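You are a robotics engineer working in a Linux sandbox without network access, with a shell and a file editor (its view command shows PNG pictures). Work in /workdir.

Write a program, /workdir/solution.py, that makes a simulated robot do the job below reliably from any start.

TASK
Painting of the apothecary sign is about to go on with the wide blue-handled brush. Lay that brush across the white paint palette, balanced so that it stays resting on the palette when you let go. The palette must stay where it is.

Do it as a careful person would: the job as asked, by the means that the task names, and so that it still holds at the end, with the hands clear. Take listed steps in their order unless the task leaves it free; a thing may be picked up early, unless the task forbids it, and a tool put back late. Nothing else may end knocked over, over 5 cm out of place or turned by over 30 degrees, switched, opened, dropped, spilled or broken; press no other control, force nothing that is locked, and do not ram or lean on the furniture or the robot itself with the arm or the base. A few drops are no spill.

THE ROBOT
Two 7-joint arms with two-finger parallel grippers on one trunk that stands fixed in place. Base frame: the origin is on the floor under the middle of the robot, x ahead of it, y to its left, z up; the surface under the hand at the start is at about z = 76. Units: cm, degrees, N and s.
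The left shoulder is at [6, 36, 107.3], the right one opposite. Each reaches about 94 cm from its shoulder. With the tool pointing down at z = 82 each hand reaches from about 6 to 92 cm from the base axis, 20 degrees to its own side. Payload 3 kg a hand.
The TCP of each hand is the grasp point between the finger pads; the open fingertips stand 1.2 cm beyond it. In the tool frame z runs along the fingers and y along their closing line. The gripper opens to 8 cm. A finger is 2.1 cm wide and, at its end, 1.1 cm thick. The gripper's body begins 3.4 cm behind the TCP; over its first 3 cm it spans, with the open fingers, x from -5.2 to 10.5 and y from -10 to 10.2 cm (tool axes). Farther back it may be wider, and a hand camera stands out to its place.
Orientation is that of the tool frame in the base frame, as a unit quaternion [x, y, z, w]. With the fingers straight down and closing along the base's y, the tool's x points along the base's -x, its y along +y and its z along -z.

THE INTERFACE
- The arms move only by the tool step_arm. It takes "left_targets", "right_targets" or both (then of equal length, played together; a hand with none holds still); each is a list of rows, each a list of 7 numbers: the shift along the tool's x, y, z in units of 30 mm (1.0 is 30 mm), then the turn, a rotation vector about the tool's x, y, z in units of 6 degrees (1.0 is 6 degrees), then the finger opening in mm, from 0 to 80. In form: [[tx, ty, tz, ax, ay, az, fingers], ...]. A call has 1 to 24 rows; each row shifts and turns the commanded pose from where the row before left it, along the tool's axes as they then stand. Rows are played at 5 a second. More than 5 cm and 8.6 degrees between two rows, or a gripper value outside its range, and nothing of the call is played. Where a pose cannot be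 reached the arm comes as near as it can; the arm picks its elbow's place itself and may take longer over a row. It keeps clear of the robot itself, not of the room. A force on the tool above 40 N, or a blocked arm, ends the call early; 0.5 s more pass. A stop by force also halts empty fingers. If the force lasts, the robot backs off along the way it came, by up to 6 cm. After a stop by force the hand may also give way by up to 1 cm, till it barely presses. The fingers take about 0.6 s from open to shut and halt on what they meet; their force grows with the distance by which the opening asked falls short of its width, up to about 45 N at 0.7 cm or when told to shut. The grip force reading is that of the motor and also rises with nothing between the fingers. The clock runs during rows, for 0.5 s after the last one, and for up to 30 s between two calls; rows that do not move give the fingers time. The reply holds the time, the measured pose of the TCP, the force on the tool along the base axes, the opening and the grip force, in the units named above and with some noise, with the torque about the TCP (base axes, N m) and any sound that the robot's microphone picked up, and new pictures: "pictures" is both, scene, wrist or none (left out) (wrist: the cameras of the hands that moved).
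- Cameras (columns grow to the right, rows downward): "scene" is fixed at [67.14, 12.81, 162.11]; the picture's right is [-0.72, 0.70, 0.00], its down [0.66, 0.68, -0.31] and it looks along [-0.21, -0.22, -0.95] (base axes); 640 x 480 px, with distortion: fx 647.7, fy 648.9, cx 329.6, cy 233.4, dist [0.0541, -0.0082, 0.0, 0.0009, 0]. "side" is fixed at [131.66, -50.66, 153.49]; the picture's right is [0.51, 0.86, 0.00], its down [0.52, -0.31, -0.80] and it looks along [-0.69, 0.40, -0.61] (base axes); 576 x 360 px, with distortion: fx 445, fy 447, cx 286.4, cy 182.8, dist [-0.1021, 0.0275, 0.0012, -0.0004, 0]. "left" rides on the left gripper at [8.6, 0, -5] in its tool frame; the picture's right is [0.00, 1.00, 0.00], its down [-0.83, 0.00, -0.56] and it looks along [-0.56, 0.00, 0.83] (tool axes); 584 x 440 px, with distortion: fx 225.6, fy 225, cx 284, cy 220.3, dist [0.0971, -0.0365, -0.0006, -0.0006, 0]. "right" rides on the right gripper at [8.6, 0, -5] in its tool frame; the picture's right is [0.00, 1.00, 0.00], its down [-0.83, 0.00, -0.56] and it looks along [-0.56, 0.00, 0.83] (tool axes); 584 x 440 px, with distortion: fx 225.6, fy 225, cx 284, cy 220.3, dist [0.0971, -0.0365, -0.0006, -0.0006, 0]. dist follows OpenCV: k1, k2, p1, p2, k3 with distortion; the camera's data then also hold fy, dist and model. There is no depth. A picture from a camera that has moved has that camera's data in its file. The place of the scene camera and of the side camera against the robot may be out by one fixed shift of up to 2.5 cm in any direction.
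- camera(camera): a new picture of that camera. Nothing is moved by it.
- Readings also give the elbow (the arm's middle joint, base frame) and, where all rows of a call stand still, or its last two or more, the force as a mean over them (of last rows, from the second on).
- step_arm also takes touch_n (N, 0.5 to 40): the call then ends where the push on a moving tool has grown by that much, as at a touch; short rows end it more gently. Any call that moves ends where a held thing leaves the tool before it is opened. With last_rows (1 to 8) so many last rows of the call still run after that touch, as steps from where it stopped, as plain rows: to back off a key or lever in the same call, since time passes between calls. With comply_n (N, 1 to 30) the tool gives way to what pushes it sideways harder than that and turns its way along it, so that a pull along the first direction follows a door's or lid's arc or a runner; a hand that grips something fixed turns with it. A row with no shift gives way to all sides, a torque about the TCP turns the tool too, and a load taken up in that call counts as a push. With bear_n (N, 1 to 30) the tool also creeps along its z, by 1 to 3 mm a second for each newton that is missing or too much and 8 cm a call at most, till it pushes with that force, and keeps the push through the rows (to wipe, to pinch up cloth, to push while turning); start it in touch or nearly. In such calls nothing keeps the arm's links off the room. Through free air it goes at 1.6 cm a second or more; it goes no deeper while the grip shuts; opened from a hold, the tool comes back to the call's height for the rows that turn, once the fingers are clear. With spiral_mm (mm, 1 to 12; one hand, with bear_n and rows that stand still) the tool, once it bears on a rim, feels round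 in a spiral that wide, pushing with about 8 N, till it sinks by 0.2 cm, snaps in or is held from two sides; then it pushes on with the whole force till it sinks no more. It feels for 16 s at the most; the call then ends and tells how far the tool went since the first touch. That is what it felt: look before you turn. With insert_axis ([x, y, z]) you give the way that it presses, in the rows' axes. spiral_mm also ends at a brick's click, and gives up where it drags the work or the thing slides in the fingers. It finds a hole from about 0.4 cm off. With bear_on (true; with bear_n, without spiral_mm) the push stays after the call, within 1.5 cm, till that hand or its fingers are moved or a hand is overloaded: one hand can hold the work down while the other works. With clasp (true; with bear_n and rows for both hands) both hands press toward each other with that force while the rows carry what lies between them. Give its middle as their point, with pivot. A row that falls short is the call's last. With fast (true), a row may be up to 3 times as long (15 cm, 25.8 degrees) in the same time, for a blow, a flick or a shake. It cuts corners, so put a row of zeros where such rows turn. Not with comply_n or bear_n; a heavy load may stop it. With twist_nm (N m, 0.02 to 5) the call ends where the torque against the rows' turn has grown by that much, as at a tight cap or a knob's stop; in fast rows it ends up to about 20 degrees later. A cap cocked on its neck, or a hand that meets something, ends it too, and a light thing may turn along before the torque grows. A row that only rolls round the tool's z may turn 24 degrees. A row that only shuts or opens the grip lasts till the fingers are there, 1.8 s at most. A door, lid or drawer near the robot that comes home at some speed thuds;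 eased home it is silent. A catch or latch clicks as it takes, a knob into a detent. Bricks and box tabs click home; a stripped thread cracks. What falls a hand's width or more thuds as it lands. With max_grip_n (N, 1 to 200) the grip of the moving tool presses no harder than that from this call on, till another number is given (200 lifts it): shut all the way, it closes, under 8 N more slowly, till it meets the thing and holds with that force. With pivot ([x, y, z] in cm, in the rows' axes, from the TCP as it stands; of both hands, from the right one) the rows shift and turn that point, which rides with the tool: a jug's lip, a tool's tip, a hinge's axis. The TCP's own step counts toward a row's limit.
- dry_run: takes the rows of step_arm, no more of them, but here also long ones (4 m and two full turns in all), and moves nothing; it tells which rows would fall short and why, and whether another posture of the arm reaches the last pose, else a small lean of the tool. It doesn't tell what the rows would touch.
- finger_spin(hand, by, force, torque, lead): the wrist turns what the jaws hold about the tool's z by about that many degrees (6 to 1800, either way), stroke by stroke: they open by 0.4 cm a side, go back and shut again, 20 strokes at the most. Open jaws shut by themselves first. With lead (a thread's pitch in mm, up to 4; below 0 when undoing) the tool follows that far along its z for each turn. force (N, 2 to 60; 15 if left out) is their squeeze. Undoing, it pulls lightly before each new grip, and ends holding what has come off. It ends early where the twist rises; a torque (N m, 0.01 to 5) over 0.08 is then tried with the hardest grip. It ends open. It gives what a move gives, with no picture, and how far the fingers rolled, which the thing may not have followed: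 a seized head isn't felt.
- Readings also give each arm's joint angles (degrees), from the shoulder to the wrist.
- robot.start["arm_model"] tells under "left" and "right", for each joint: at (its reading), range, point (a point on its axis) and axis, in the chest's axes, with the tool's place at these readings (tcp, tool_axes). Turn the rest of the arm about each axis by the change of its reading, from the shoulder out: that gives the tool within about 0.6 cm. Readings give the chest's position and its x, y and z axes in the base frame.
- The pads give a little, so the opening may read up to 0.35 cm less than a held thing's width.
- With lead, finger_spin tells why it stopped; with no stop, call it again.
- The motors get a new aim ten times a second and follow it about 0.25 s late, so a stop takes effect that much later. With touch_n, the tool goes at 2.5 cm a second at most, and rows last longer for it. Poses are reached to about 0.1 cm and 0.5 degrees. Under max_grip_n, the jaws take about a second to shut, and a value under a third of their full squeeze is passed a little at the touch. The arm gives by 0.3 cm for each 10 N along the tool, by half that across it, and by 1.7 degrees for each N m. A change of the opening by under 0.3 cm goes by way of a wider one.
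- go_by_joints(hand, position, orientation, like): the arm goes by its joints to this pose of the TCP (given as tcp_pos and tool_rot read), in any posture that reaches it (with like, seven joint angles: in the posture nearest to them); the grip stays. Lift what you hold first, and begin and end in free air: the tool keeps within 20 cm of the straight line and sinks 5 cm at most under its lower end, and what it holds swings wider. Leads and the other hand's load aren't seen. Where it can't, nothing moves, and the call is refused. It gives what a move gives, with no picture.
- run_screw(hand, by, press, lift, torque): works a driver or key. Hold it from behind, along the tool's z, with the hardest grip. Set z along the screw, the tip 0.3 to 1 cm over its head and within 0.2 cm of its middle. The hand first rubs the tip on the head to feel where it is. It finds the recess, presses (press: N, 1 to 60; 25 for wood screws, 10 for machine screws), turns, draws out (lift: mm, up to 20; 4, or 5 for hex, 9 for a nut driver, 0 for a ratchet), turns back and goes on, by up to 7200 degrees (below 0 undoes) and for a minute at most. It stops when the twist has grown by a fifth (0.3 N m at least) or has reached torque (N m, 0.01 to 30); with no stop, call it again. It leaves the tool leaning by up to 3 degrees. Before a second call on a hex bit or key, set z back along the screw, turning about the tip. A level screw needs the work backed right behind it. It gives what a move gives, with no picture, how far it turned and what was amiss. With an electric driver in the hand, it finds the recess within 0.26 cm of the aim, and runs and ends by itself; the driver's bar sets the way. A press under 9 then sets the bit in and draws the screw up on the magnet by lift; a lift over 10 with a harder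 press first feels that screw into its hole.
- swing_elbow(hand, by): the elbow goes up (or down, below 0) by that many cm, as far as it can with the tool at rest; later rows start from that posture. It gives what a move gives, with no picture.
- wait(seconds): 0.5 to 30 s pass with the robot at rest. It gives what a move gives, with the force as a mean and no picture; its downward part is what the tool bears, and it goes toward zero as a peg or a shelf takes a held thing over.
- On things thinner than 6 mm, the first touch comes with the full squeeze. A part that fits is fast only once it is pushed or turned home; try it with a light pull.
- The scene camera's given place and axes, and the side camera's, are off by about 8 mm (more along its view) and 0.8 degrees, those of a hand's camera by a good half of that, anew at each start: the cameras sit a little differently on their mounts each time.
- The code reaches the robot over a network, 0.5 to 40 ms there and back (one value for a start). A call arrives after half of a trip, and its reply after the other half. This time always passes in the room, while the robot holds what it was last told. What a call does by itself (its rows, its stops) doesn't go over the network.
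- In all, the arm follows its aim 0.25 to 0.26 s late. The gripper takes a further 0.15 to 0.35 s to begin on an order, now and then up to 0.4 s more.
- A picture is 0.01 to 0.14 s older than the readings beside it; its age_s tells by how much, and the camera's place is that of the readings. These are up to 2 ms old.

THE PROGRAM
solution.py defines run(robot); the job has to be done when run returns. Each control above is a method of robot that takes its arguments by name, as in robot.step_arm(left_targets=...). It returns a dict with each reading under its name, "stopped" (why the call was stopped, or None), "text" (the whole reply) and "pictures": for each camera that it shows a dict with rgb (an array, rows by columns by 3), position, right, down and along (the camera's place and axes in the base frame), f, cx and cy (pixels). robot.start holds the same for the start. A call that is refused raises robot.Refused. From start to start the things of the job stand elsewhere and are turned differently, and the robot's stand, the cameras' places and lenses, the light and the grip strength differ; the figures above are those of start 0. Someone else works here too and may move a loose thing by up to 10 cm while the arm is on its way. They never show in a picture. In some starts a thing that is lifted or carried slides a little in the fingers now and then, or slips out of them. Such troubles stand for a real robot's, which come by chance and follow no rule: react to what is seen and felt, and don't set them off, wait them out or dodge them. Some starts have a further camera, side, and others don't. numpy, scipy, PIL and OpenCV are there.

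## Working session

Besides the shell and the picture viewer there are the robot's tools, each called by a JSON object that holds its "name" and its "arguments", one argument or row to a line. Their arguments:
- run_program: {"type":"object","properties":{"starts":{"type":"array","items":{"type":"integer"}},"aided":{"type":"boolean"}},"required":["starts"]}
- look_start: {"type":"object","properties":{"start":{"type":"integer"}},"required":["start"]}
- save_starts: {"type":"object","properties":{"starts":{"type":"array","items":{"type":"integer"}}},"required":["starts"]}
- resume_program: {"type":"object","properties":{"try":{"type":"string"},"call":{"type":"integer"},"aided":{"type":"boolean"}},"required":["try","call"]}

Start 0 reads:
t: 0.0
left_tcp_pos: [58.27, 20.26, 99.65]
left_tool_rot: [0.0, 1.0, 0.0, 0.0]
left_contact_force: [-0.2, -0.6, -0.4]
left_torque: [-0.03, -0.02, -0.04]
left_width: 7.98
left_gripper_force: 0.1
left_joint angles: [11.7, 4.7, 5.1, 124.4, -0.5, 50.9, 17.1]
left_elbow: [16.58, 33.43, 138.2]
right_tcp_pos: [60.82, -31.67, 96.82]
right_tool_rot: [0.0, 1.0, 0.0, 0.0]
right_contact_force: [-0.8, 0.7, 0.0]
right_torque: [-0.01, 0.0, 0.01]
right_width: 8.01
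right_gripper_force: 0.0
right_joint angles: [4.4, 7.7, 0.2, 125.0, 0.0, 47.3, 4.5]
right_elbow: [18.55, -34.91, 137.56]
chest position: [-0.02, 0.01, 107.3]
chest axes: [[1.0, 0.0, 0.0], [0.0, 1.0, 0.0], [0.0, 0.0, 1.0]]
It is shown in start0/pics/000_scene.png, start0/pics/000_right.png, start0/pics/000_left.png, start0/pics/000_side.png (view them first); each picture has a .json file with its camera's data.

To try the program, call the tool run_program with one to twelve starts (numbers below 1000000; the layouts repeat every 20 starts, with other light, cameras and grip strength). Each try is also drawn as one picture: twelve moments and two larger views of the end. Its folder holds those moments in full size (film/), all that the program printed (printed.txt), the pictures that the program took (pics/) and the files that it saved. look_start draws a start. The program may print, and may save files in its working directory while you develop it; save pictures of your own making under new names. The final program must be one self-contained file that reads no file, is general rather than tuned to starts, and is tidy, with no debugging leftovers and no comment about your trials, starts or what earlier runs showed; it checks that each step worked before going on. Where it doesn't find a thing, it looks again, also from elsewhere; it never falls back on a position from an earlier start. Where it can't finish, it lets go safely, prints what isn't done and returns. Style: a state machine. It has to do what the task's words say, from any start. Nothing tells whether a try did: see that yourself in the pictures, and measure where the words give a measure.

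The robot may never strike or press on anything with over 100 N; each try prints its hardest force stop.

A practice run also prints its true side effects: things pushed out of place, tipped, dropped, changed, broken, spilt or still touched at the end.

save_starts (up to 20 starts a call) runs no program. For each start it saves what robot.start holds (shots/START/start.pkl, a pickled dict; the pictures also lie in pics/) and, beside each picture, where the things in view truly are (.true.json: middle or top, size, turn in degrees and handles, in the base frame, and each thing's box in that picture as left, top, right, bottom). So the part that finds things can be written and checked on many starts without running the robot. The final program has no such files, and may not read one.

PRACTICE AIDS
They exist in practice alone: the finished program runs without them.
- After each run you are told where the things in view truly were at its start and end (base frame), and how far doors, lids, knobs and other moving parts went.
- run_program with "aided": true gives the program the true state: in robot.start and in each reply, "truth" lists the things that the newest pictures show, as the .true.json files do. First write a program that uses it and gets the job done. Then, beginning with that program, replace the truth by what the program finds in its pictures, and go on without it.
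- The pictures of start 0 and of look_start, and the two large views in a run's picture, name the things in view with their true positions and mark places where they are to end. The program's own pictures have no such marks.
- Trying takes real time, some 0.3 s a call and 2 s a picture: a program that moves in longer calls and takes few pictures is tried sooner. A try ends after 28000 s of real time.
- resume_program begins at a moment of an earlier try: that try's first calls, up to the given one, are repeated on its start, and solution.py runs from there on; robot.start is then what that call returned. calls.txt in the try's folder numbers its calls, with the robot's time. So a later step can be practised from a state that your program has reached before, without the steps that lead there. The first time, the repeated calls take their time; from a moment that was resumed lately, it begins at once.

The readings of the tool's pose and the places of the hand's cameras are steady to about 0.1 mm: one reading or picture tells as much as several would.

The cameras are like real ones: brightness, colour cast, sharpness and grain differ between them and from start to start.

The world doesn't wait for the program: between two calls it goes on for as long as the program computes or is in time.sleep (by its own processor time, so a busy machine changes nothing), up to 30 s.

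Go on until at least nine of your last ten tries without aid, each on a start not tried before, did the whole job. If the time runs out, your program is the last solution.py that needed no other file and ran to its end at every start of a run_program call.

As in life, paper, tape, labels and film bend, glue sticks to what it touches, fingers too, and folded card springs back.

```bash
cd /workdir; ls -laR . | head -50; cat start0/pics/*.json; nproc; python3 -c "import cv2, scipy, numpy; print(cv2.__version__, scipy.__version__, numpy.__version__)"; pip list 2>/dev/null
```

```text
.:
total 16
drwxr-xr-x  4 agent agent 4096 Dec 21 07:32 .
drwxr-xr-x 22 root  root  4096 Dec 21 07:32 ..
drwxr-xr-x  2 agent agent 4096 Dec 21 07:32 pics
drwxr-xr-x  3 agent agent 4096 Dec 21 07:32 start0

./pics:
total 8
drwxr-xr-x 2 agent agent 4096 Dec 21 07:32 .
drwxr-xr-x 4 agent agent 4096 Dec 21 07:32 ..

./start0:
total 12
drwxr-xr-x 3 agent agent 4096 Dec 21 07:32 .
drwxr-xr-x 4 agent agent 4096 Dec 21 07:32 ..
drwxr-xr-x 2 agent agent 4096 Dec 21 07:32 pics

./start0/pics:
total 1384
drwxr-xr-x 2 agent agent   4096 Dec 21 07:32 .
drwxr-xr-x 3 agent agent   4096 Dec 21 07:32 ..
-rw-r--r-- 1 agent agent    272 Jan  1  1970 000_left.json
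-rw-r--r-- 1 agent agent 330006 Jan  1  1970 000_left.png
-rw-r--r-- 1 agent agent    272 Jan  1  1970 000_right.json
-rw-r--r-- 1 agent agent 337601 Jan  1  1970 000_right.png
-rw-r--r-- 1 agent agent    270 Jan  1  1970 000_scene.json
-rw-r--r-- 1 agent agent 412274 Jan  1  1970 000_scene.png
-rw-r--r-- 1 agent agent    276 Jan  1  1970 000_side.json
-rw-r--r-- 1 agent agent 305895 Jan  1  1970 000_side.png
{"position": [49.68, 20.28, 104.65], "right": [-0.0, 1.0, -0.0004], "down": [0.8268, 0.0003, 0.5625], "along": [0.5625, -0.0004, -0.8268], "f": 225.6, "cx": 284.0, "cy": 220.3, "fy": 225.0, "dist": [0.0971, -0.0365, -0.0006, -0.0006, 0], "model": "radial", "age_s": 0.042}{"position": [52.22, -31.7, 101.84], "right": [0.0002, 1.0, -0.0001], "down": [0.827, -0.0001, 0.5623], "along": [0.5623, -0.0002, -0.827], "f": 225.6, "cx": 284.0, "cy": 220.3, "fy": 225.0, "dist": [0.0971, -0.0365, -0.0006, -0.0006, 0], "model": "radial", "age_s": 0.04}{"position": [67.14, 12.81, 162.11], "right": [-0.717, 0.6971, 0.0], "down": [0.6635, 0.6825, -0.3065], "along": [-0.2137, -0.2198, -0.9519], "f": 647.7, "cx": 329.6, "cy": 233.4, "fy": 648.9, "dist": [0.0541, -0.0082, 0.0, 0.0009, 0], "model": "radial", "age_s": 0.045}{"position": [131.66, -50.66, 153.49], "right": [0.5071, 0.8619, 0.0], "down": [0.5215, -0.3069, -0.7961], "along": [-0.6862, 0.4037, -0.6051], "f": 445.0, "cx": 286.4, "cy": 182.8, "fy": 447.0, "dist": [-0.1021, 0.0275, 0.0012, -0.0004, 0], "model": "radial", "age_s": 0.044}2
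4.12.0 1.16.1 2.3.5
```

View /workdir/start0/pics/000_scene.png

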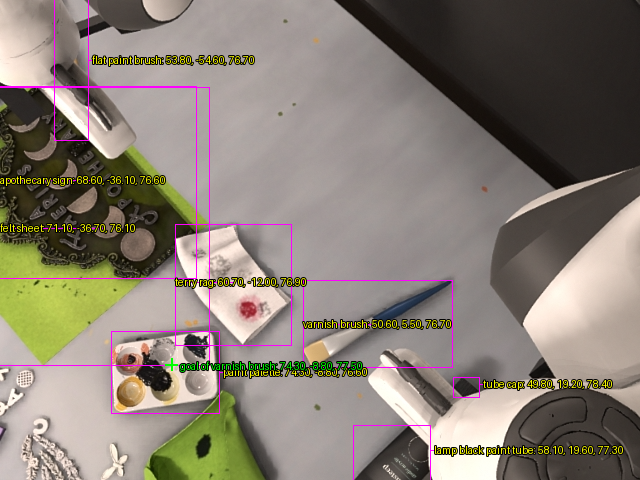

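View /workdir/start0/pics/000_right.png

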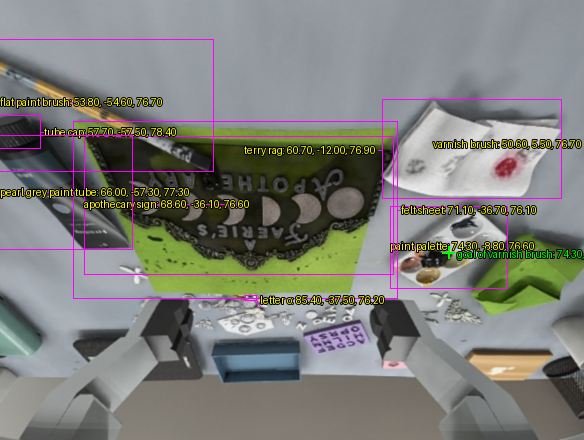

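View /workdir/start0/pics/000_left.png

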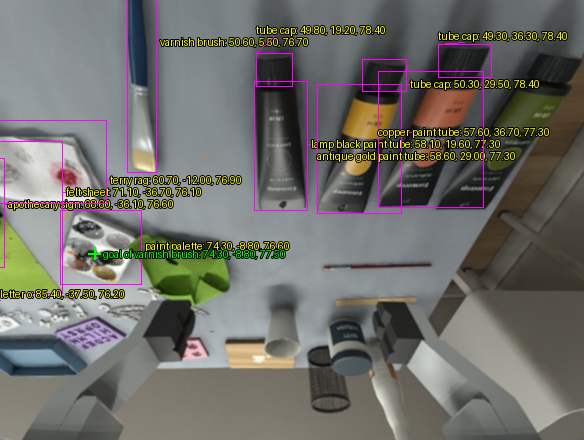

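View /workdir/start0/pics/000_side.png

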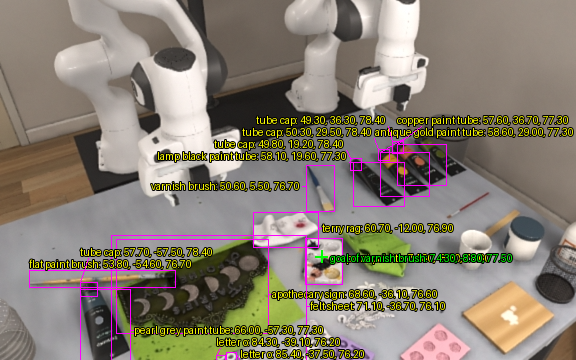

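{"name": "save_starts", "arguments": {
  "starts": [0,1,2,3,4,5,6,7,8,9,10,11,12,13,14,15,16,17,18,19]
}}

```text
shots/0: start.pkl, pics/000_scene.true.json, pics/000_right.true.json, pics/000_left.true.json, pics/000_side.true.json
shots/1: start.pkl, pics/000_scene.true.json, pics/000_right.true.json, pics/000_left.true.json, pics/000_side.true.json
shots/2: start.pkl, pics/000_scene.true.json, pics/000_right.true.json, pics/000_left.true.json, pics/000_side.true.json
shots/3: start.pkl, pics/000_scene.true.json, pics/000_right.true.json, pics/000_left.true.json, pics/000_side.true.json
shots/4: start.pkl, pics/000_scene.true.json, pics/000_right.true.json, pics/000_left.true.json, pics/000_side.true.json
shots/5: start.pkl, pics/000_scene.true.json, pics/000_right.true.json, pics/000_left.true.json, pics/000_side.true.json
shots/6: start.pkl, pics/000_scene.true.json, pics/000_right.true.json, pics/000_left.true.json, pics/000_side.true.json
shots/7: start.pkl, pics/000_scene.true.json, pics/000_right.true.json, pics/000_left.true.json, pics/000_side.true.json
shots/8: start.pkl, pics/000_scene.true.json, pics/000_right.true.json, pics/000_left.true.json, pics/000_side.true.json
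shots/9: start.pkl, pics/000_scene.true.json, pics/000_right.true.json, pics/000_left.true.json, pics/000_side.true.json
shots/10: start.pkl, pics/000_scene.true.json, pics/000_right.true.json, pics/000_left.true.json, pics/000_side.true.json
shots/11: start.pkl, pics/000_scene.true.json, pics/000_right.true.json, pics/000_left.true.json, pics/000_side.true.json
shots/12: start.pkl, pics/000_scene.true.json, pics/000_right.true.json, pics/000_left.true.json, pics/000_side.true.json
shots/13: start.pkl, pics/000_scene.true.json, pics/000_right.true.json, pics/000_left.true.json, pics/000_side.true.json
shots/14: start.pkl, pics/000_scene.true.json, pics/000_right.true.json, pics/000_left.true.json, pics/000_side.true.json
shots/15: start.pkl, pics/000_scene.true.json, pics/000_right.true.json, pics/000_left.true.json, pics/000_side.true.json
shots/16: start.pkl, pics/000_scene.true.json, pics/000_right.true.json, pics/000_left.true.json, pics/000_side.true.json
shots/17: start.pkl, pics/000_scene.true.json, pics/000_right.true.json, pics/000_left.true.json, pics/000_side.true.json
shots/18: start.pkl, pics/000_scene.true.json, pics/000_right.true.json, pics/000_left.true.json, pics/000_side.true.json
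shots/19: start.pkl, pics/000_scene.true.json, pics/000_right.true.json, pics/000_left.true.json, pics/000_side.true.json
```

```bash
cd /workdir; ls shots/0 shots/0/pics; cat shots/0/pics/000_scene.true.json; echo; python3 -c "
import pickle
s=pickle.load(open('shots/0/start.pkl','rb'))
for k,v in s.items():
    if k=='pictures':
        for c,p in v.items(): print(c,{a:(b.shape if hasattr(b,'shape') else b) for a,b in p.items()})
    else: print(k,repr(v))
"
```

```text
shots/0:
pics
start.pkl

shots/0/pics:
000_left.json
000_left.png
000_left.true.json
000_right.json
000_right.png
000_right.true.json
000_scene.json
000_scene.png
000_scene.true.json
000_side.json
000_side.png
000_side.true.json
{"time_s": 0.0, "things": [{"name": "varnish brush", "centre": [50.6, 5.5, 76.7], "size": [21.0, 2.5, 1.4], "yaw": -17.0, "tilt": 0, "foot_top_z": [76.0, 77.4], "box": [303, 280, 452, 367]}, {"name": "paint palette", "centre": [74.3, -8.8, 76.6], "size": [13.1, 14.0, 1.2], "yaw": -90.0, "tilt": 0, "foot_top_z": [76.0, 77.2], "box": [111, 331, 219, 413]}, {"name": "apothecary sign", "centre": [68.6, -36.1, 76.6], "size": [32.8, 19.8, 1.0], "yaw": -90.0, "tilt": 0, "foot_top_z": [76.1, 77.1], "box": [-2, 86, 196, 278]}, {"name": "lamp black paint tube", "centre": [58.1, 19.6, 77.3], "size": [6.8, 4.3, 17.0], "yaw": 93.0, "tilt": 82, "foot_top_z": [74.0, 80.5], "box": [353, 425, 430, 481]}, {"name": "tube cap", "centre": [49.8, 19.2, 78.4], "size": [3.3, 3.3, 1.9], "yaw": 93.0, "tilt": 82, "foot_top_z": [76.7, 80.2], "box": [453, 377, 479, 397]}, {"name": "felt sheet", "centre": [71.1, -36.7, 76.1], "corners": [[84.3, -53.6, 76.1], [84.7, -20.2, 76.1], [57.6, -19.7, 76.1], [57.3, -53.2, 76.1]], "top_z": 76.6, "box": [-2, 87, 209, 365]}, {"name": "antique gold paint tube", "centre":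 [58.6, 29.0, 77.3], "size": [6.8, 4.3, 17.0], "yaw": 87.0, "tilt": 82, "foot_top_z": [74.0, 80.5]}, {"name": "tube cap", "centre": [50.3, 29.5, 78.4], "size": [3.3, 3.3, 1.9], "yaw": 87.0, "tilt": 82, "foot_top_z": [76.7, 80.2]}, {"name": "copper paint tube", "centre": [57.6, 36.7, 77.3], "size": [6.8, 4.3, 17.0], "yaw": 92.0, "tilt": 82, "foot_top_z": [74.0, 80.5]}, {"name": "terry rag", "centre": [60.7, -12.0, 76.9], "corners": [[65.1, -4.3, 76.6], [57.0, -4.3, 76.4], [55.2, -17.1, 76.4], [62.2, -20.6, 77.8]], "top_z": 79.3, "box": [175, 224, 291, 345]}, {"name": "tube cap", "centre": [49.3, 36.3, 78.4], "size": [3.3, 3.3, 1.9], "yaw": 92.0, "tilt": 82, "foot_top_z": [76.7, 80.2]}, {"name": "flat paint brush", "centre": [53.8, -54.6, 76.7], "size": [33.0, 1.6, 1.0], "yaw": 63.0, "tilt": 11, "foot_top_z": [75.6, 77.9], "box": [54, -16, 88, 140]}, {"name": "tube cap", "centre": [57.7, -57.5, 78.4], "size": [3.3, 3.3, 1.9], "yaw": 92.0, "tilt": 82, "foot_top_z": [76.7, 80.2]}, {"name": "letter o", "centre": [84.3, -39.1, 76.2], "size": [1.8, 1.7, 0.5], "yaw": -90.0, "tilt": 0, "foot_top_z": [76.0, 76.5]}, {"name": "pearl grey paint tube", "centre": [66.0, -57.3, 77.3], "size": [6.8, 4.3, 17.0], "yaw": 92.0, "tilt": 82, "foot_top_z": [74.0, 80.5]}, {"name": "letter o", "centre": [85.4, -37.5, 76.2], "size": [1.9, 1.7, 0.5], "yaw": -90.0, "tilt": 0, "foot_top_z": [76.0, 76.5]}]}
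stopped None
text 't: 0.0\nleft_tcp_pos: [58.27, 20.26, 99.65]\nleft_tool_rot: [0.0, 1.0, 0.0, 0.0]\nleft_contact_force: [-0.2, -0.6, -0.4]\nleft_torque: [-0.03, -0.02, -0.04]\nleft_width: 7.98\nleft_gripper_force: 0.1\nleft_joint angles: [11.7, 4.7, 5.1, 124.4, -0.5, 50.9, 17.1]\nleft_elbow: [16.58, 33.43, 138.2]\nright_tcp_pos: [60.82, -31.67, 96.82]\nright_tool_rot: [0.0, 1.0, 0.0, 0.0]\nright_contact_force: [-0.8, 0.7, 0.0]\nright_torque: [-0.01, 0.0, 0.01]\nright_width: 8.01\nright_gripper_force: 0.0\nright_joint angles: [4.4, 7.7, 0.2, 125.0, 0.0, 47.3, 4.5]\nright_elbow: [18.55, -34.91, 137.56]\nchest position: [-0.02, 0.01, 107.3]\nchest axes: [[1.0, 0.0, 0.0], [0.0, 1.0, 0.0], [0.0, 0.0, 1.0]]'
t 0.0
left_tcp_pos [58.27, 20.26, 99.65]
left_tool_rot [0.0, 1.0, 0.0, 0.0]
left_contact_force [-0.2, -0.6, -0.4]
left_torque [-0.03, -0.02, -0.04]
left_width 7.98
left_gripper_force 0.1
left_joint angles [11.7, 4.7, 5.1, 124.4, -0.5, 50.9, 17.1]
left_elbow [16.58, 33.43, 138.2]
right_tcp_pos [60.82, -31.67, 96.82]
right_tool_rot [0.0, 1.0, 0.0, 0.0]
right_contact_force [-0.8, 0.7, 0.0]
right_torque [-0.01, 0.0, 0.01]
right_width 8.01
right_gripper_force 0.0
right_joint angles [4.4, 7.7, 0.2, 125.0, 0.0, 47.3, 4.5]
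right_elbow [18.55, -34.91, 137.56]
chest position [-0.02, 0.01, 107.3]
chest axes [[1.0, 0.0, 0.0], [0.0, 1.0, 0.0], [0.0, 0.0, 1.0]]
scene {'position': (3,), 'right': (3,), 'down': (3,), 'along': (3,), 'f': 647.7, 'cx': 329.6, 'cy': 233.4, 'fy': 648.9, 'dist': (5,), 'model': 'radial', 'age_s': 0.045, 'rgb': (480, 640, 3)}
right {'position': (3,), 'right': (3,), 'down': (3,), 'along': (3,), 'f': 225.6, 'cx': 284.0, 'cy': 220.3, 'fy': 225.0, 'dist': (5,), 'model': 'radial', 'age_s': 0.04, 'rgb': (440, 584, 3)}
left {'position': (3,), 'right': (3,), 'down': (3,), 'along': (3,), 'f': 225.6, 'cx': 284.0, 'cy': 220.3, 'fy': 225.0, 'dist': (5,), 'model': 'radial', 'age_s': 0.042, 'rgb': (440, 584, 3)}
side {'position': (3,), 'right': (3,), 'down': (3,), 'along': (3,), 'f': 445.0, 'cx': 286.4, 'cy': 182.8, 'fy': 447.0, 'dist': (5,), 'model': 'radial', 'age_s': 0.044, 'rgb': (360, 576, 3)}
arm_model {'left': {'at': [11.71, 4.66, 5.1, 124.44, -0.53, 50.92, 17.13], 'range': [[-164.0, 164.0], [-99.0, 99.0], [-164.0, 164.0], [6.0, 174.0], [-164.0, 164.0], [-33.0, 179.0], [-209.0, 119.0]], 'point': [[6.0, 36.0, 0.0], [6.0, 36.0, 0.0], [8.51, 35.48, 31.5], [16.39, 33.1, 30.83], [49.86, 22.86, 13.02], [49.86, 22.86, 13.02], [58.27, 20.27, 2.33]], 'axis': [[0.0, 0.0, -1.0], [0.2029, 0.9792, 0.0], [-0.0796, 0.0165, -0.9967], [0.2889, 0.9573, -0.0072], [-0.7418, 0.2287, 0.6304], [0.2945, 0.9556, 0.0], [-0.0001, 0.0, 1.0]], 'slides': [False, False, False, False, False, False, False], 'tcp': [58.28, 20.27, -7.67], 'tool_axes': [[-1.0, -0.0001, -0.0001], [-0.0001, 1.0, 0.0], [0.0001, 0.0, -1.0]]}, 'right': {'at': [4.36, 7.68, 0.16, 125.05, -0.03, 47.28, 4.54], 'range': [[-164.0, 164.0], [-99.0, 99.0], [-164.0, 164.0], [6.0, 174.0], [-164.0, 164.0], [-33.0, 179.0], [-209.0, 119.0]], 'point':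 [[6.0, -36.0, 0.0], [6.0, -36.0, 0.0], [10.21, -35.68, 31.32], [18.36, -35.03, 30.21], [52.06, -32.36, 10.22], [52.06, -32.36, 10.22], [60.83, -31.67, -0.48]], 'axis': [[0.0, 0.0, 1.0], [-0.0761, 0.9971, 0.0], [0.1332, 0.0102, 0.991], [-0.0788, 0.9969, 0.0004], [0.7323, 0.0581, -0.6785], [-0.0791, 0.9969, 0.0], [-0.0001, 0.0, -1.0]], 'slides': [False, False, False, False, False, False, False], 'tcp': [60.83, -31.67, -10.48], 'tool_axes': [[-1.0, 0.0, 0.0001], [0.0, 1.0, 0.0], [-0.0001, 0.0, -1.0]]}}
```

```bash
cd /workdir; mkdir -p dev; cat > dev/summ.py <<'E'
import pickle,json,sys,glob,numpy as np,cv2
for i in map(int,sys.argv[1:]):
    s=pickle.load(open(f'shots/{i}/start.pkl','rb'))
    T={}
    for f in glob.glob(f'shots/{i}/pics/*.true.json'):
        for t in json.load(open(f))['things']: T[t['name']]=t
    b=T.get('varnish brush');p=T.get('paint palette')
    print(i,[c for c in ('scene','side','left','right') if c in s],s['left_tcp_pos'],s['right_tcp_pos'],'scene',s['scene']['position'],s['scene']['f'])
    print('    B',b and (b['centre'],b['size'],b['yaw'],b['tilt'],b['foot_top_z']),' P',p and (p['centre'],p['size'],p['yaw']))
E
python3 dev/summ.py $(seq 0 19)
python3 - <<'E'
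import pickle,numpy as np,cv2
for k in range(5):
    ims=[]
    for i in range(4*k,4*k+4):
        s=pickle.load(open(f'shots/{i}/start.pkl','rb'))
        im=s['scene']['rgb'][...,::-1].copy(); im=cv2.resize(im,(640,480)); cv2.putText(im,str(i),(5,25),0,1,(0,0,255),2); ims.append(im)
    cv2.imwrite(f'dev/m{k}.png',np.vstack([np.hstack(ims[:2]),np.hstack(ims[2:])]))
E
```

```text
Traceback (most recent call last):
  File "/workdir/dev/summ.py", line 8, in <module>
    print(i,[c for c in ('scene','side','left','right') if c in s],s['left_tcp_pos'],s['right_tcp_pos'],'scene',s['scene']['position'],s['scene']['f'])
                                                                                                                ~^^^^^^^^^
KeyError: 'scene'
Traceback (most recent call last):
  File "<stdin>", line 6, in <module>
KeyError: 'scene'
```

View /workdir/dev/m0.png

```text
The path /workdir/dev/m0.png does not exist. Please provide a valid path.
```

View /workdir/dev/m1.png

```text
The path /workdir/dev/m1.png does not exist. Please provide a valid path.
```

```bash
cd /workdir; sed -i "s/s\['scene'\]/s['pictures']['scene']/g; s/if c in s\]/if c in s['pictures']]/" dev/summ.py
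python3 dev/summ.py $(seq 0 19)
python3 - <<'E'
import pickle,numpy as np,cv2
for k in range(5):
    ims=[]
    for i in range(4*k,4*k+4):
        s=pickle.load(open(f'shots/{i}/start.pkl','rb'))
        im=s['pictures']['scene']['rgb'][...,::-1].copy(); im=cv2.resize(im,(640,480)); cv2.putText(im,str(i),(5,25),0,1,(0,0,255),2); ims.append(im)
    cv2.imwrite(f'dev/m{k}.png',np.vstack([np.hstack(ims[:2]),np.hstack(ims[2:])]))
E
```

```text
0 ['scene', 'side', 'left', 'right'] [58.27, 20.26, 99.65] [60.82, -31.67, 96.82] scene [ 67.14  12.81 162.11] 647.7
    B ([50.6, 5.5, 76.7], [21.0, 2.5, 1.4], -17.0, 0, [76.0, 77.4])  P ([74.3, -8.8, 76.6], [13.1, 14.0, 1.2], -90.0)
1 ['scene', 'side', 'left', 'right'] [55.37, 17.95, 97.19] [62.6, -28.51, 98.0] scene [ 53.64   1.67 167.49] 647.7
    B ([56.0, -3.5, 76.7], [21.0, 2.5, 1.4], -88.0, 0, [76.0, 77.4])  P ([84.3, -8.8, 76.6], [13.1, 14.0, 1.2], -90.0)
2 ['scene', 'side', 'left', 'right'] [63.99, 11.82, 96.96] [51.08, -29.71, 104.08] scene [ 78.97  -5.42 162.66] 532.2
    B ([48.2, -6.9, 76.7], [21.0, 2.5, 1.4], -87.0, 0, [76.0, 77.4])  P ([74.3, -13.8, 76.6], [13.1, 14.0, 1.2], -90.0)
3 ['scene', 'side', 'left', 'right'] [57.59, 25.04, 104.33] [50.47, -15.85, 100.1] scene [ 66.47  -1.21 169.91] 494.7
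    B ([56.6, 9.7, 76.7], [21.0, 2.5, 1.4], -169.0, 0, [76.0, 77.4])  P ([79.3, -8.8, 76.6], [13.1, 14.0, 1.2], -90.0)
4 ['scene', 'side', 'left', 'right'] [54.08, 18.4, 99.62] [60.49, -31.59, 103.76] scene [ 60.95  -9.14 164.86] 516.1
    B ([53.3, -2.0, 76.7], [21.0, 2.5, 1.4], 175.0, 0, [76.0, 77.4])  P ([74.3, -8.8, 76.6], [13.1, 14.0, 1.2], -90.0)
5 ['scene', 'side', 'left', 'right'] [61.84, 11.7, 99.91] [50.22, -28.69, 99.32] scene [ 42.85 -15.57 163.95] 628.2
    B ([54.0, -7.2, 76.7], [21.0, 2.5, 1.4], -67.0, 0, [76.0, 77.4])  P ([79.3, -8.8, 76.6], [13.1, 14.0, 1.2], -90.0)
6 ['scene', 'side', 'left', 'right'] [59.41, 10.98, 104.17] [50.86, -38.02, 100.27] scene [ 67.07 -16.36 164.53] 478.4
    B ([48.6, -6.8, 76.7], [21.0, 2.5, 1.4], 65.0, 0, [76.0, 77.4])  P ([74.3, -13.8, 76.6], [13.1, 14.0, 1.2], -90.0)
7 ['scene', 'side', 'left', 'right'] [47.95, 20.33, 102.85] [52.21, -23.63, 99.26] scene [ 58.85  -6.09 162.46] 647.7
    B ([62.4, 9.0, 76.7], [21.0, 2.5, 1.4], 42.0, 0, [76.0, 77.4])  P ([79.3, -3.8, 76.6], [13.1, 14.0, 1.2], -90.0)
8 ['scene', 'side', 'left', 'right'] [63.99, 12.97, 99.74] [49.78, -34.29, 101.27] scene [ 31.48   0.41 160.75] 500.0
    B ([55.4, -3.8, 76.7], [21.0, 2.5, 1.4], 11.0, 0, [76.0, 77.4])  P ([81.0, -15.4, 76.6], [13.1, 14.0, 1.2], 85.0)
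9 ['scene', 'side', 'left', 'right'] [55.82, 18.27, 104.57] [58.5, -26.67, 95.58] scene [ 64.73 -19.42 165.58] 647.7
    B ([59.0, 4.0, 76.7], [21.0, 2.5, 1.4], -74.0, 0, [76.0, 77.4])  P ([84.3, -8.8, 76.6], [13.1, 14.0, 1.2], -90.0)
10 ['scene', 'side', 'left', 'right'] [61.29, 21.82, 103.09] [51.85, -27.96, 101.7] scene [ 49.75   6.82 165.29] 647.7
    B ([56.6, -8.1, 76.7], [21.0, 2.5, 1.4], -90.0, 0, [76.0, 77.4])  P ([79.3, -8.8, 76.6], [13.1, 14.0, 1.2], -90.0)
11 ['scene', 'side', 'left', 'right'] [60.52, 22.32, 104.19] [62.83, -23.83, 105.47] scene [ 59.   -22.68 165.06] 643.2
    B ([58.4, 9.0, 76.7], [21.0, 2.5, 1.4], -46.0, 0, [76.0, 77.4])  P ([86.4, -6.2, 76.6], [13.1, 14.0, 1.2], -1.0)
12 ['scene', 'side', 'left', 'right'] [55.16, 29.92, 95.1] [49.48, -18.27, 105.7] scene [ 47.28   4.55 167.6 ] 514.7
    B ([55.8, 3.7, 76.7], [21.0, 2.5, 1.4], 80.0, 0, [76.0, 77.4])  P ([79.3, -3.8, 76.6], [13.1, 14.0, 1.2], -90.0)
13 ['scene', 'side', 'left', 'right'] [51.16, 19.08, 103.3] [44.36, -27.56, 104.28] scene [ 80.53  -7.05 164.48] 496.9
    B ([61.1, -4.2, 76.7], [21.0, 2.5, 1.4], -104.0, 0, [76.0, 77.4])  P ([84.3, -8.8, 76.6], [13.1, 14.0, 1.2], -90.0)
14 ['scene', 'side', 'left', 'right'] [66.2, 19.35, 99.12] [42.72, -30.27, 97.0] scene [ 75.25 -22.14 165.01] 498.7
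    B ([52.4, -9.1, 76.7], [21.0, 2.5, 1.4], 63.0, 0, [76.0, 77.4])  P ([79.3, -13.8, 76.6], [13.1, 14.0, 1.2], -90.0)
15 ['scene', 'side', 'left', 'right'] [46.65, 24.07, 101.63] [53.19, -14.66, 105.7] scene [ 81.16   7.5  163.1 ] 647.7
    B ([62.6, 8.5, 76.7], [21.0, 2.5, 1.4], -171.0, 0, [76.0, 77.4])  P ([79.3, -3.8, 76.6], [13.1, 14.0, 1.2], -90.0)
16 ['scene', 'side', 'left', 'right'] [55.74, 19.58, 95.3] [46.53, -26.21, 103.74] scene [ 41.2   -8.19 165.58] 647.7
    B ([50.8, 2.5, 76.7], [21.0, 2.5, 1.4], 84.0, 0, [76.0, 77.4])  P ([74.3, -8.8, 76.6], [13.1, 14.0, 1.2], -90.0)
17 ['scene', 'side', 'left', 'right'] [53.46, 16.53, 95.03] [52.61, -28.86, 104.82] scene [ 46.7  -22.71 162.64] 647.7
    B ([59.9, 6.9, 76.7], [21.0, 2.5, 1.4], -178.0, 0, [76.0, 77.4])  P ([79.2, -10.5, 76.6], [13.1, 14.0, 1.2], 173.0)
18 ['scene', 'side', 'left', 'right'] [55.9, 19.64, 105.51] [51.92, -19.19, 101.08] scene [ 39.4  -12.04 163.79] 647.7
    B ([56.2, 12.1, 76.7], [21.0, 2.5, 1.4], -176.0, 0, [76.0, 77.4])  P ([74.3, -8.8, 76.6], [13.1, 14.0, 1.2], -90.0)
19 ['scene', 'side', 'left', 'right'] [47.57, 20.54, 105.52] [57.0, -26.61, 95.39] scene [ 47.03 -21.6  163.24] 647.7
    B ([55.6, 2.7, 76.7], [21.0, 2.5, 1.4], 18.0, 0, [76.0, 77.4])  P ([79.3, -8.8, 76.6], [13.1, 14.0, 1.2], -90.0)
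```

View /workdir/dev/m0.png

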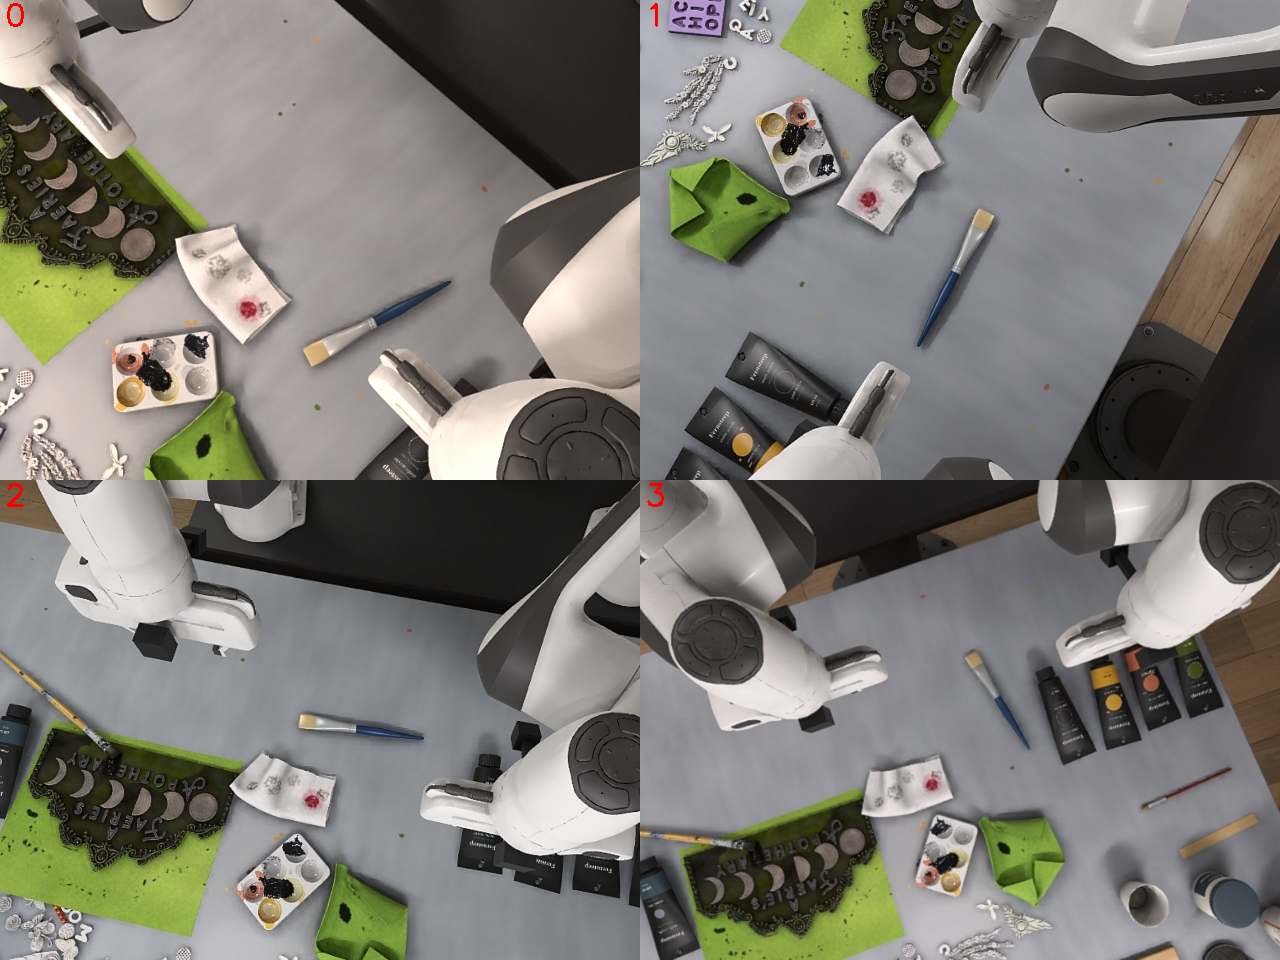

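View /workdir/dev/m1.png

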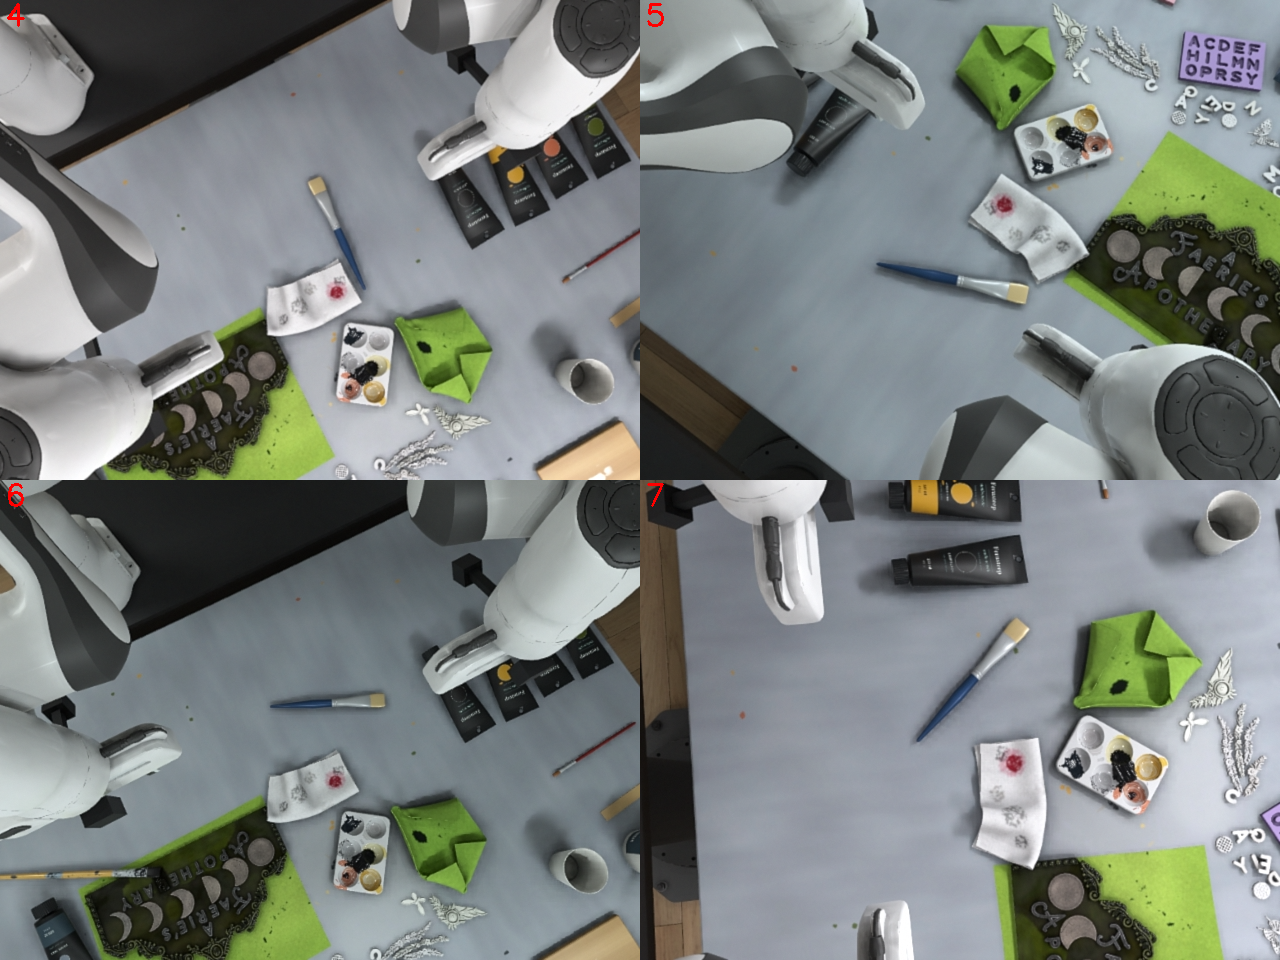

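View /workdir/dev/m2.png

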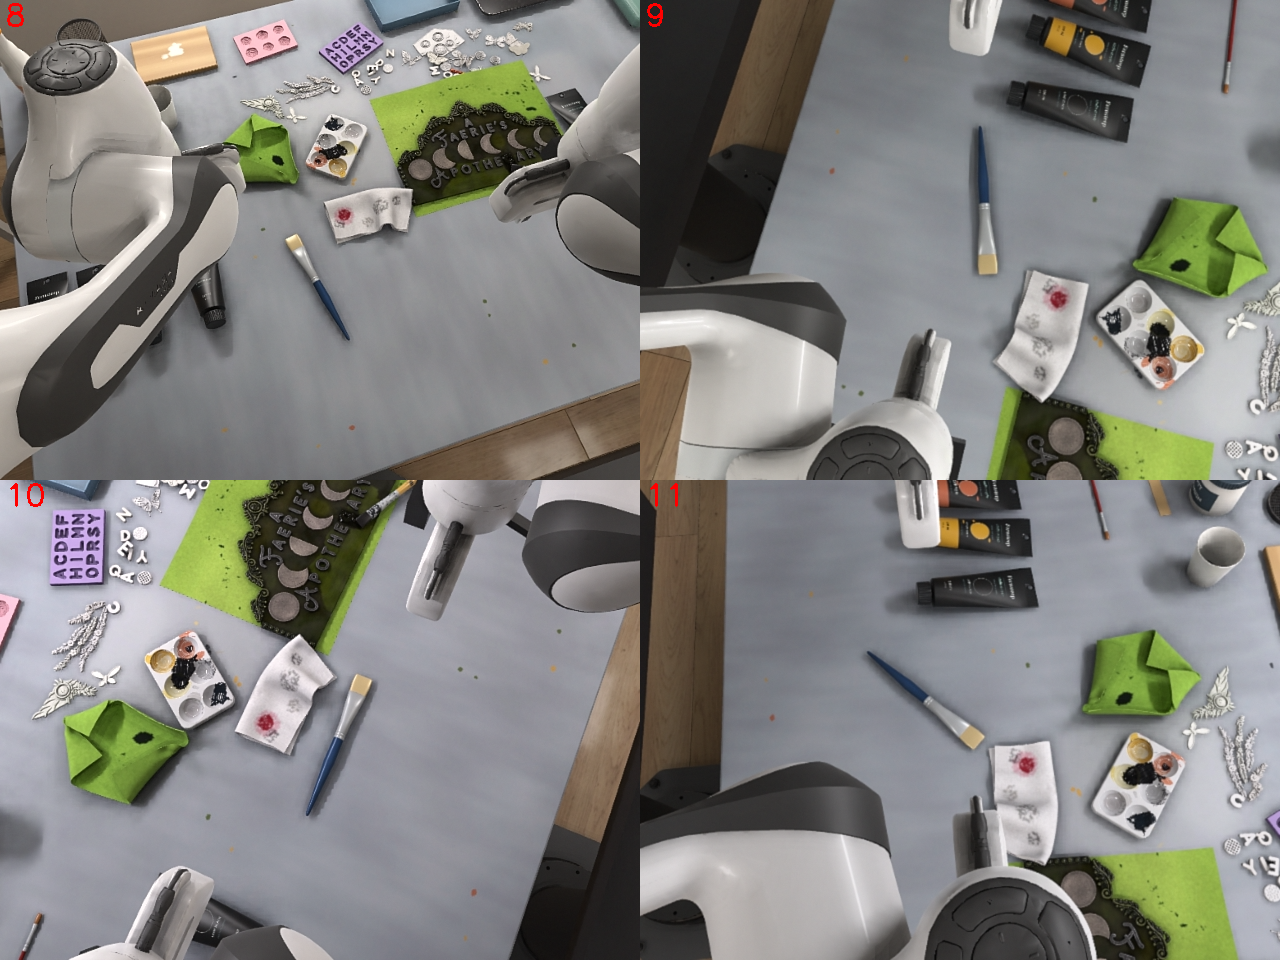

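View /workdir/dev/m4.png

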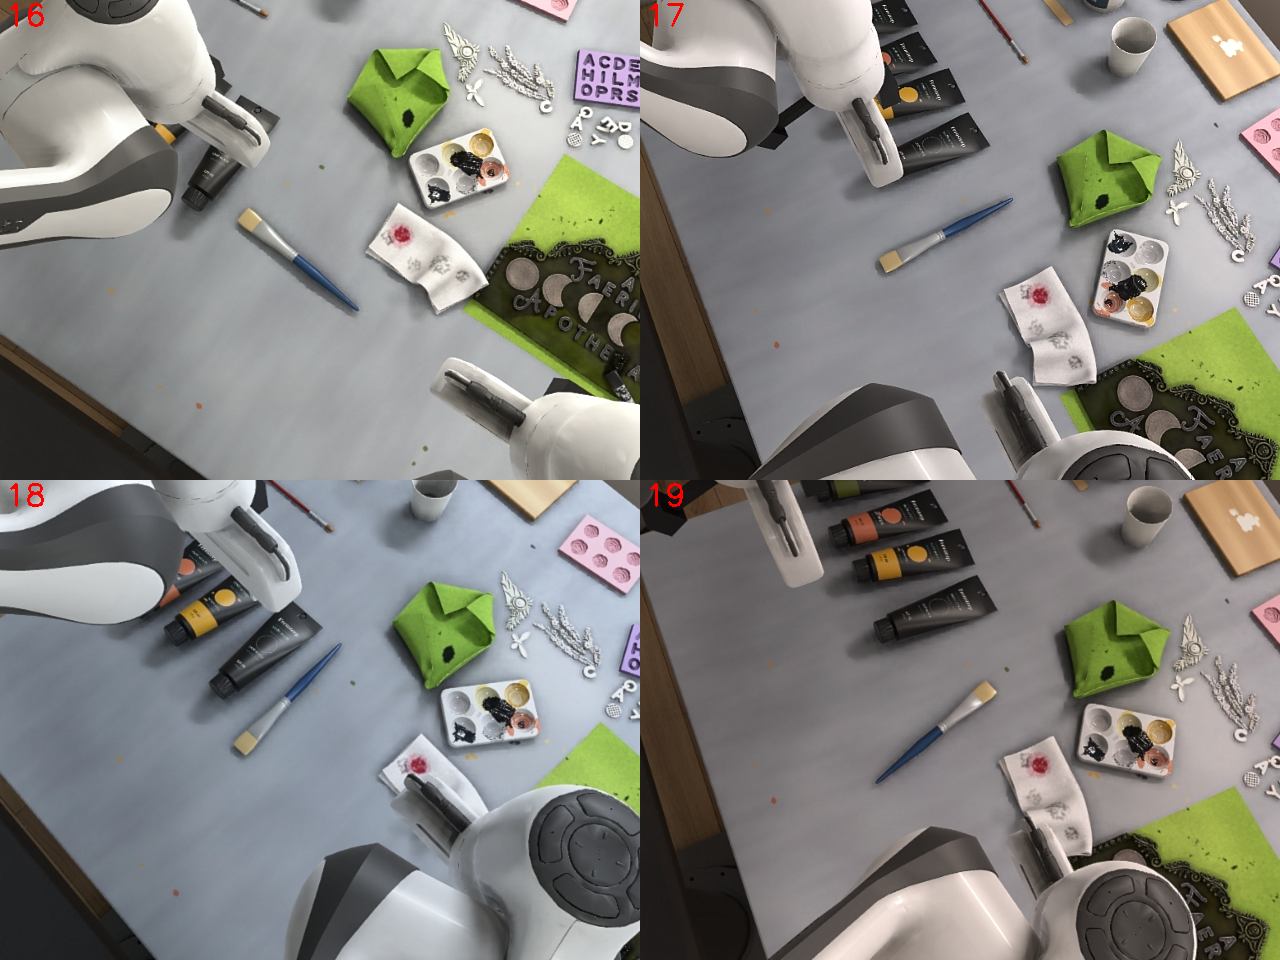

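```bash
cd /workdir; cat > dev/lib.py <<'E'
import pickle,json,glob,numpy as np,cv2
def load(i):
    s=pickle.load(open(f'/workdir/shots/{i}/start.pkl','rb'))
    T={}
    for f in glob.glob(f'/workdir/shots/{i}/pics/*.true.json'):
        for t in json.load(open(f))['things']: T[t['name']]=t
    return s,T
def loadpic(p):
    d=json.load(open(p[:-4]+'.json')); d['rgb']=cv2.imread(p)[...,::-1].copy()
    for k in ('position','right','down','along','dist'): d[k]=np.array(d[k],float)
    return d
def project(c,P):
    d=np.asarray(P,float)-c['position']; z=d@c['along']; x=d@c['right']/z; y=d@c['down']/z
    k1,k2,p1,p2,k3=c['dist']; r=x*x+y*y; g=1+r*(k1+r*(k2+r*k3))
    u=x*g+2*p1*x*y+p2*(r+2*x*x); v=y*g+p1*(r+2*y*y)+2*p2*x*y
    u=u*c['f']+c['cx']; v=v*c['fy']+c['cy']
    bad=(z<=0)|(r>2.8)
    return np.where(bad,-1e4,u),np.where(bad,-1e4,v)
def rect(c,x0,x1,y0,y1,z,res):
    X,Y=np.meshgrid(np.arange(x0,x1,res),np.arange(y1,y0,-res))
    u,v=project(c,np.stack([X,Y,np.full_like(X,z)],-1))
    return cv2.remap(c['rgb'],u.astype('f4'),v.astype('f4'),cv2.INTER_CUBIC)
E
cat > dev/r1.py <<'E'
from lib import *
ims=[]
for i in (0,7,8,11,17,9):
    s,T=load(i); p=T['paint palette']['centre']
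    im=rect(s['pictures']['scene'],p[0]-20,p[0]+20,p[1]-20,p[1]+20,77.2,0.1)[...,::-1].copy()
    cv2.circle(im,(200,200),105,(0,0,255),1); cv2.circle(im,(200,200),2,(0,0,255),1);cv2.putText(im,str(i),(5,25),0,1,(0,0,255),2)
    ims.append(im[:400,:400])
cv2.imwrite('/workdir/dev/a.png',np.vstack([np.hstack(ims[:3]),np.hstack(ims[3:])]))
names=set()
for i in range(20):
    s,T=load(i); names|=set(T)
    print(i,T['terry rag']['top_z'],T['terry rag']['corners'])
print(names)
E
cd dev; python3 r1.py
```

```text
0 79.3 [[65.1, -4.3, 76.6], [57.0, -4.3, 76.4], [55.2, -17.1, 76.4], [62.2, -20.6, 77.8]]
1 79.3 [[75.1, -4.3, 76.6], [67.0, -4.3, 76.4], [65.2, -17.1, 76.4], [72.2, -20.6, 77.8]]
2 79.3 [[65.1, -9.3, 76.6], [57.0, -9.3, 76.4], [55.2, -22.1, 76.4], [62.2, -25.6, 77.8]]
3 79.3 [[70.1, -4.3, 76.6], [62.0, -4.3, 76.4], [60.2, -17.1, 76.4], [67.2, -20.6, 77.8]]
4 79.3 [[65.1, -4.3, 76.6], [57.0, -4.3, 76.4], [55.2, -17.1, 76.4], [62.2, -20.6, 77.8]]
5 79.3 [[70.1, -4.3, 76.6], [62.0, -4.3, 76.4], [60.2, -17.1, 76.4], [67.2, -20.6, 77.8]]
6 79.3 [[65.1, -9.3, 76.6], [57.0, -9.3, 76.4], [55.2, -22.1, 76.4], [62.2, -25.6, 77.8]]
7 79.3 [[70.1, 0.7, 76.6], [62.0, 0.7, 76.4], [60.2, -12.1, 76.4], [67.2, -15.6, 77.8]]
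8 79.3 [[70.1, -9.3, 76.6], [62.0, -9.3, 76.4], [60.2, -22.1, 76.4], [67.2, -25.6, 77.8]]
9 79.3 [[75.1, -4.3, 76.6], [67.0, -4.3, 76.4], [65.2, -17.1, 76.4], [72.2, -20.6, 77.8]]
10 79.3 [[70.1, -4.3, 76.6], [62.0, -4.3, 76.4], [60.2, -17.1, 76.4], [67.2, -20.6, 77.8]]
11 79.3 [[75.1, 0.7, 76.6], [67.0, 0.7, 76.4], [65.2, -12.1, 76.4], [72.2, -15.6, 77.8]]
12 79.3 [[70.1, 0.7, 76.6], [62.0, 0.7, 76.4], [60.2, -12.1, 76.4], [67.2, -15.6, 77.8]]
13 79.3 [[75.1, -4.3, 76.6], [67.0, -4.3, 76.4], [65.2, -17.1, 76.4], [72.2, -20.6, 77.8]]
14 79.3 [[70.1, -9.3, 76.6], [62.0, -9.3, 76.4], [60.2, -22.1, 76.4], [67.2, -25.6, 77.8]]
15 79.3 [[70.1, 0.7, 76.6], [62.0, 0.7, 76.4], [60.2, -12.1, 76.4], [67.2, -15.6, 77.8]]
16 79.3 [[65.1, -4.3, 76.6], [57.0, -4.3, 76.4], [55.2, -17.1, 76.4], [62.2, -20.6, 77.8]]
17 79.3 [[70.1, -4.3, 76.6], [62.0, -4.3, 76.4], [60.2, -17.1, 76.4], [67.2, -20.6, 77.8]]
18 79.3 [[65.1, -4.3, 76.6], [57.0, -4.3, 76.4], [55.2, -17.1, 76.4], [62.2, -20.6, 77.8]]
19 79.3 [[70.1, -4.3, 76.6], [62.0, -4.3, 76.4], [60.2, -17.1, 76.4], [67.2, -20.6, 77.8]]
{'felt scrap', 'lamp black paint tube', 'terry rag', 'paint palette', 'copper paint tube', 'antique gold paint tube', 'mixing cup', 'tube cap', 'apothecary sign', 'olive green paint tube', 'stirring stick', 'pearl grey paint tube', 'felt sheet', 'varnish brush', 'letter o', 'flat paint brush', 'detail brush'}
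```

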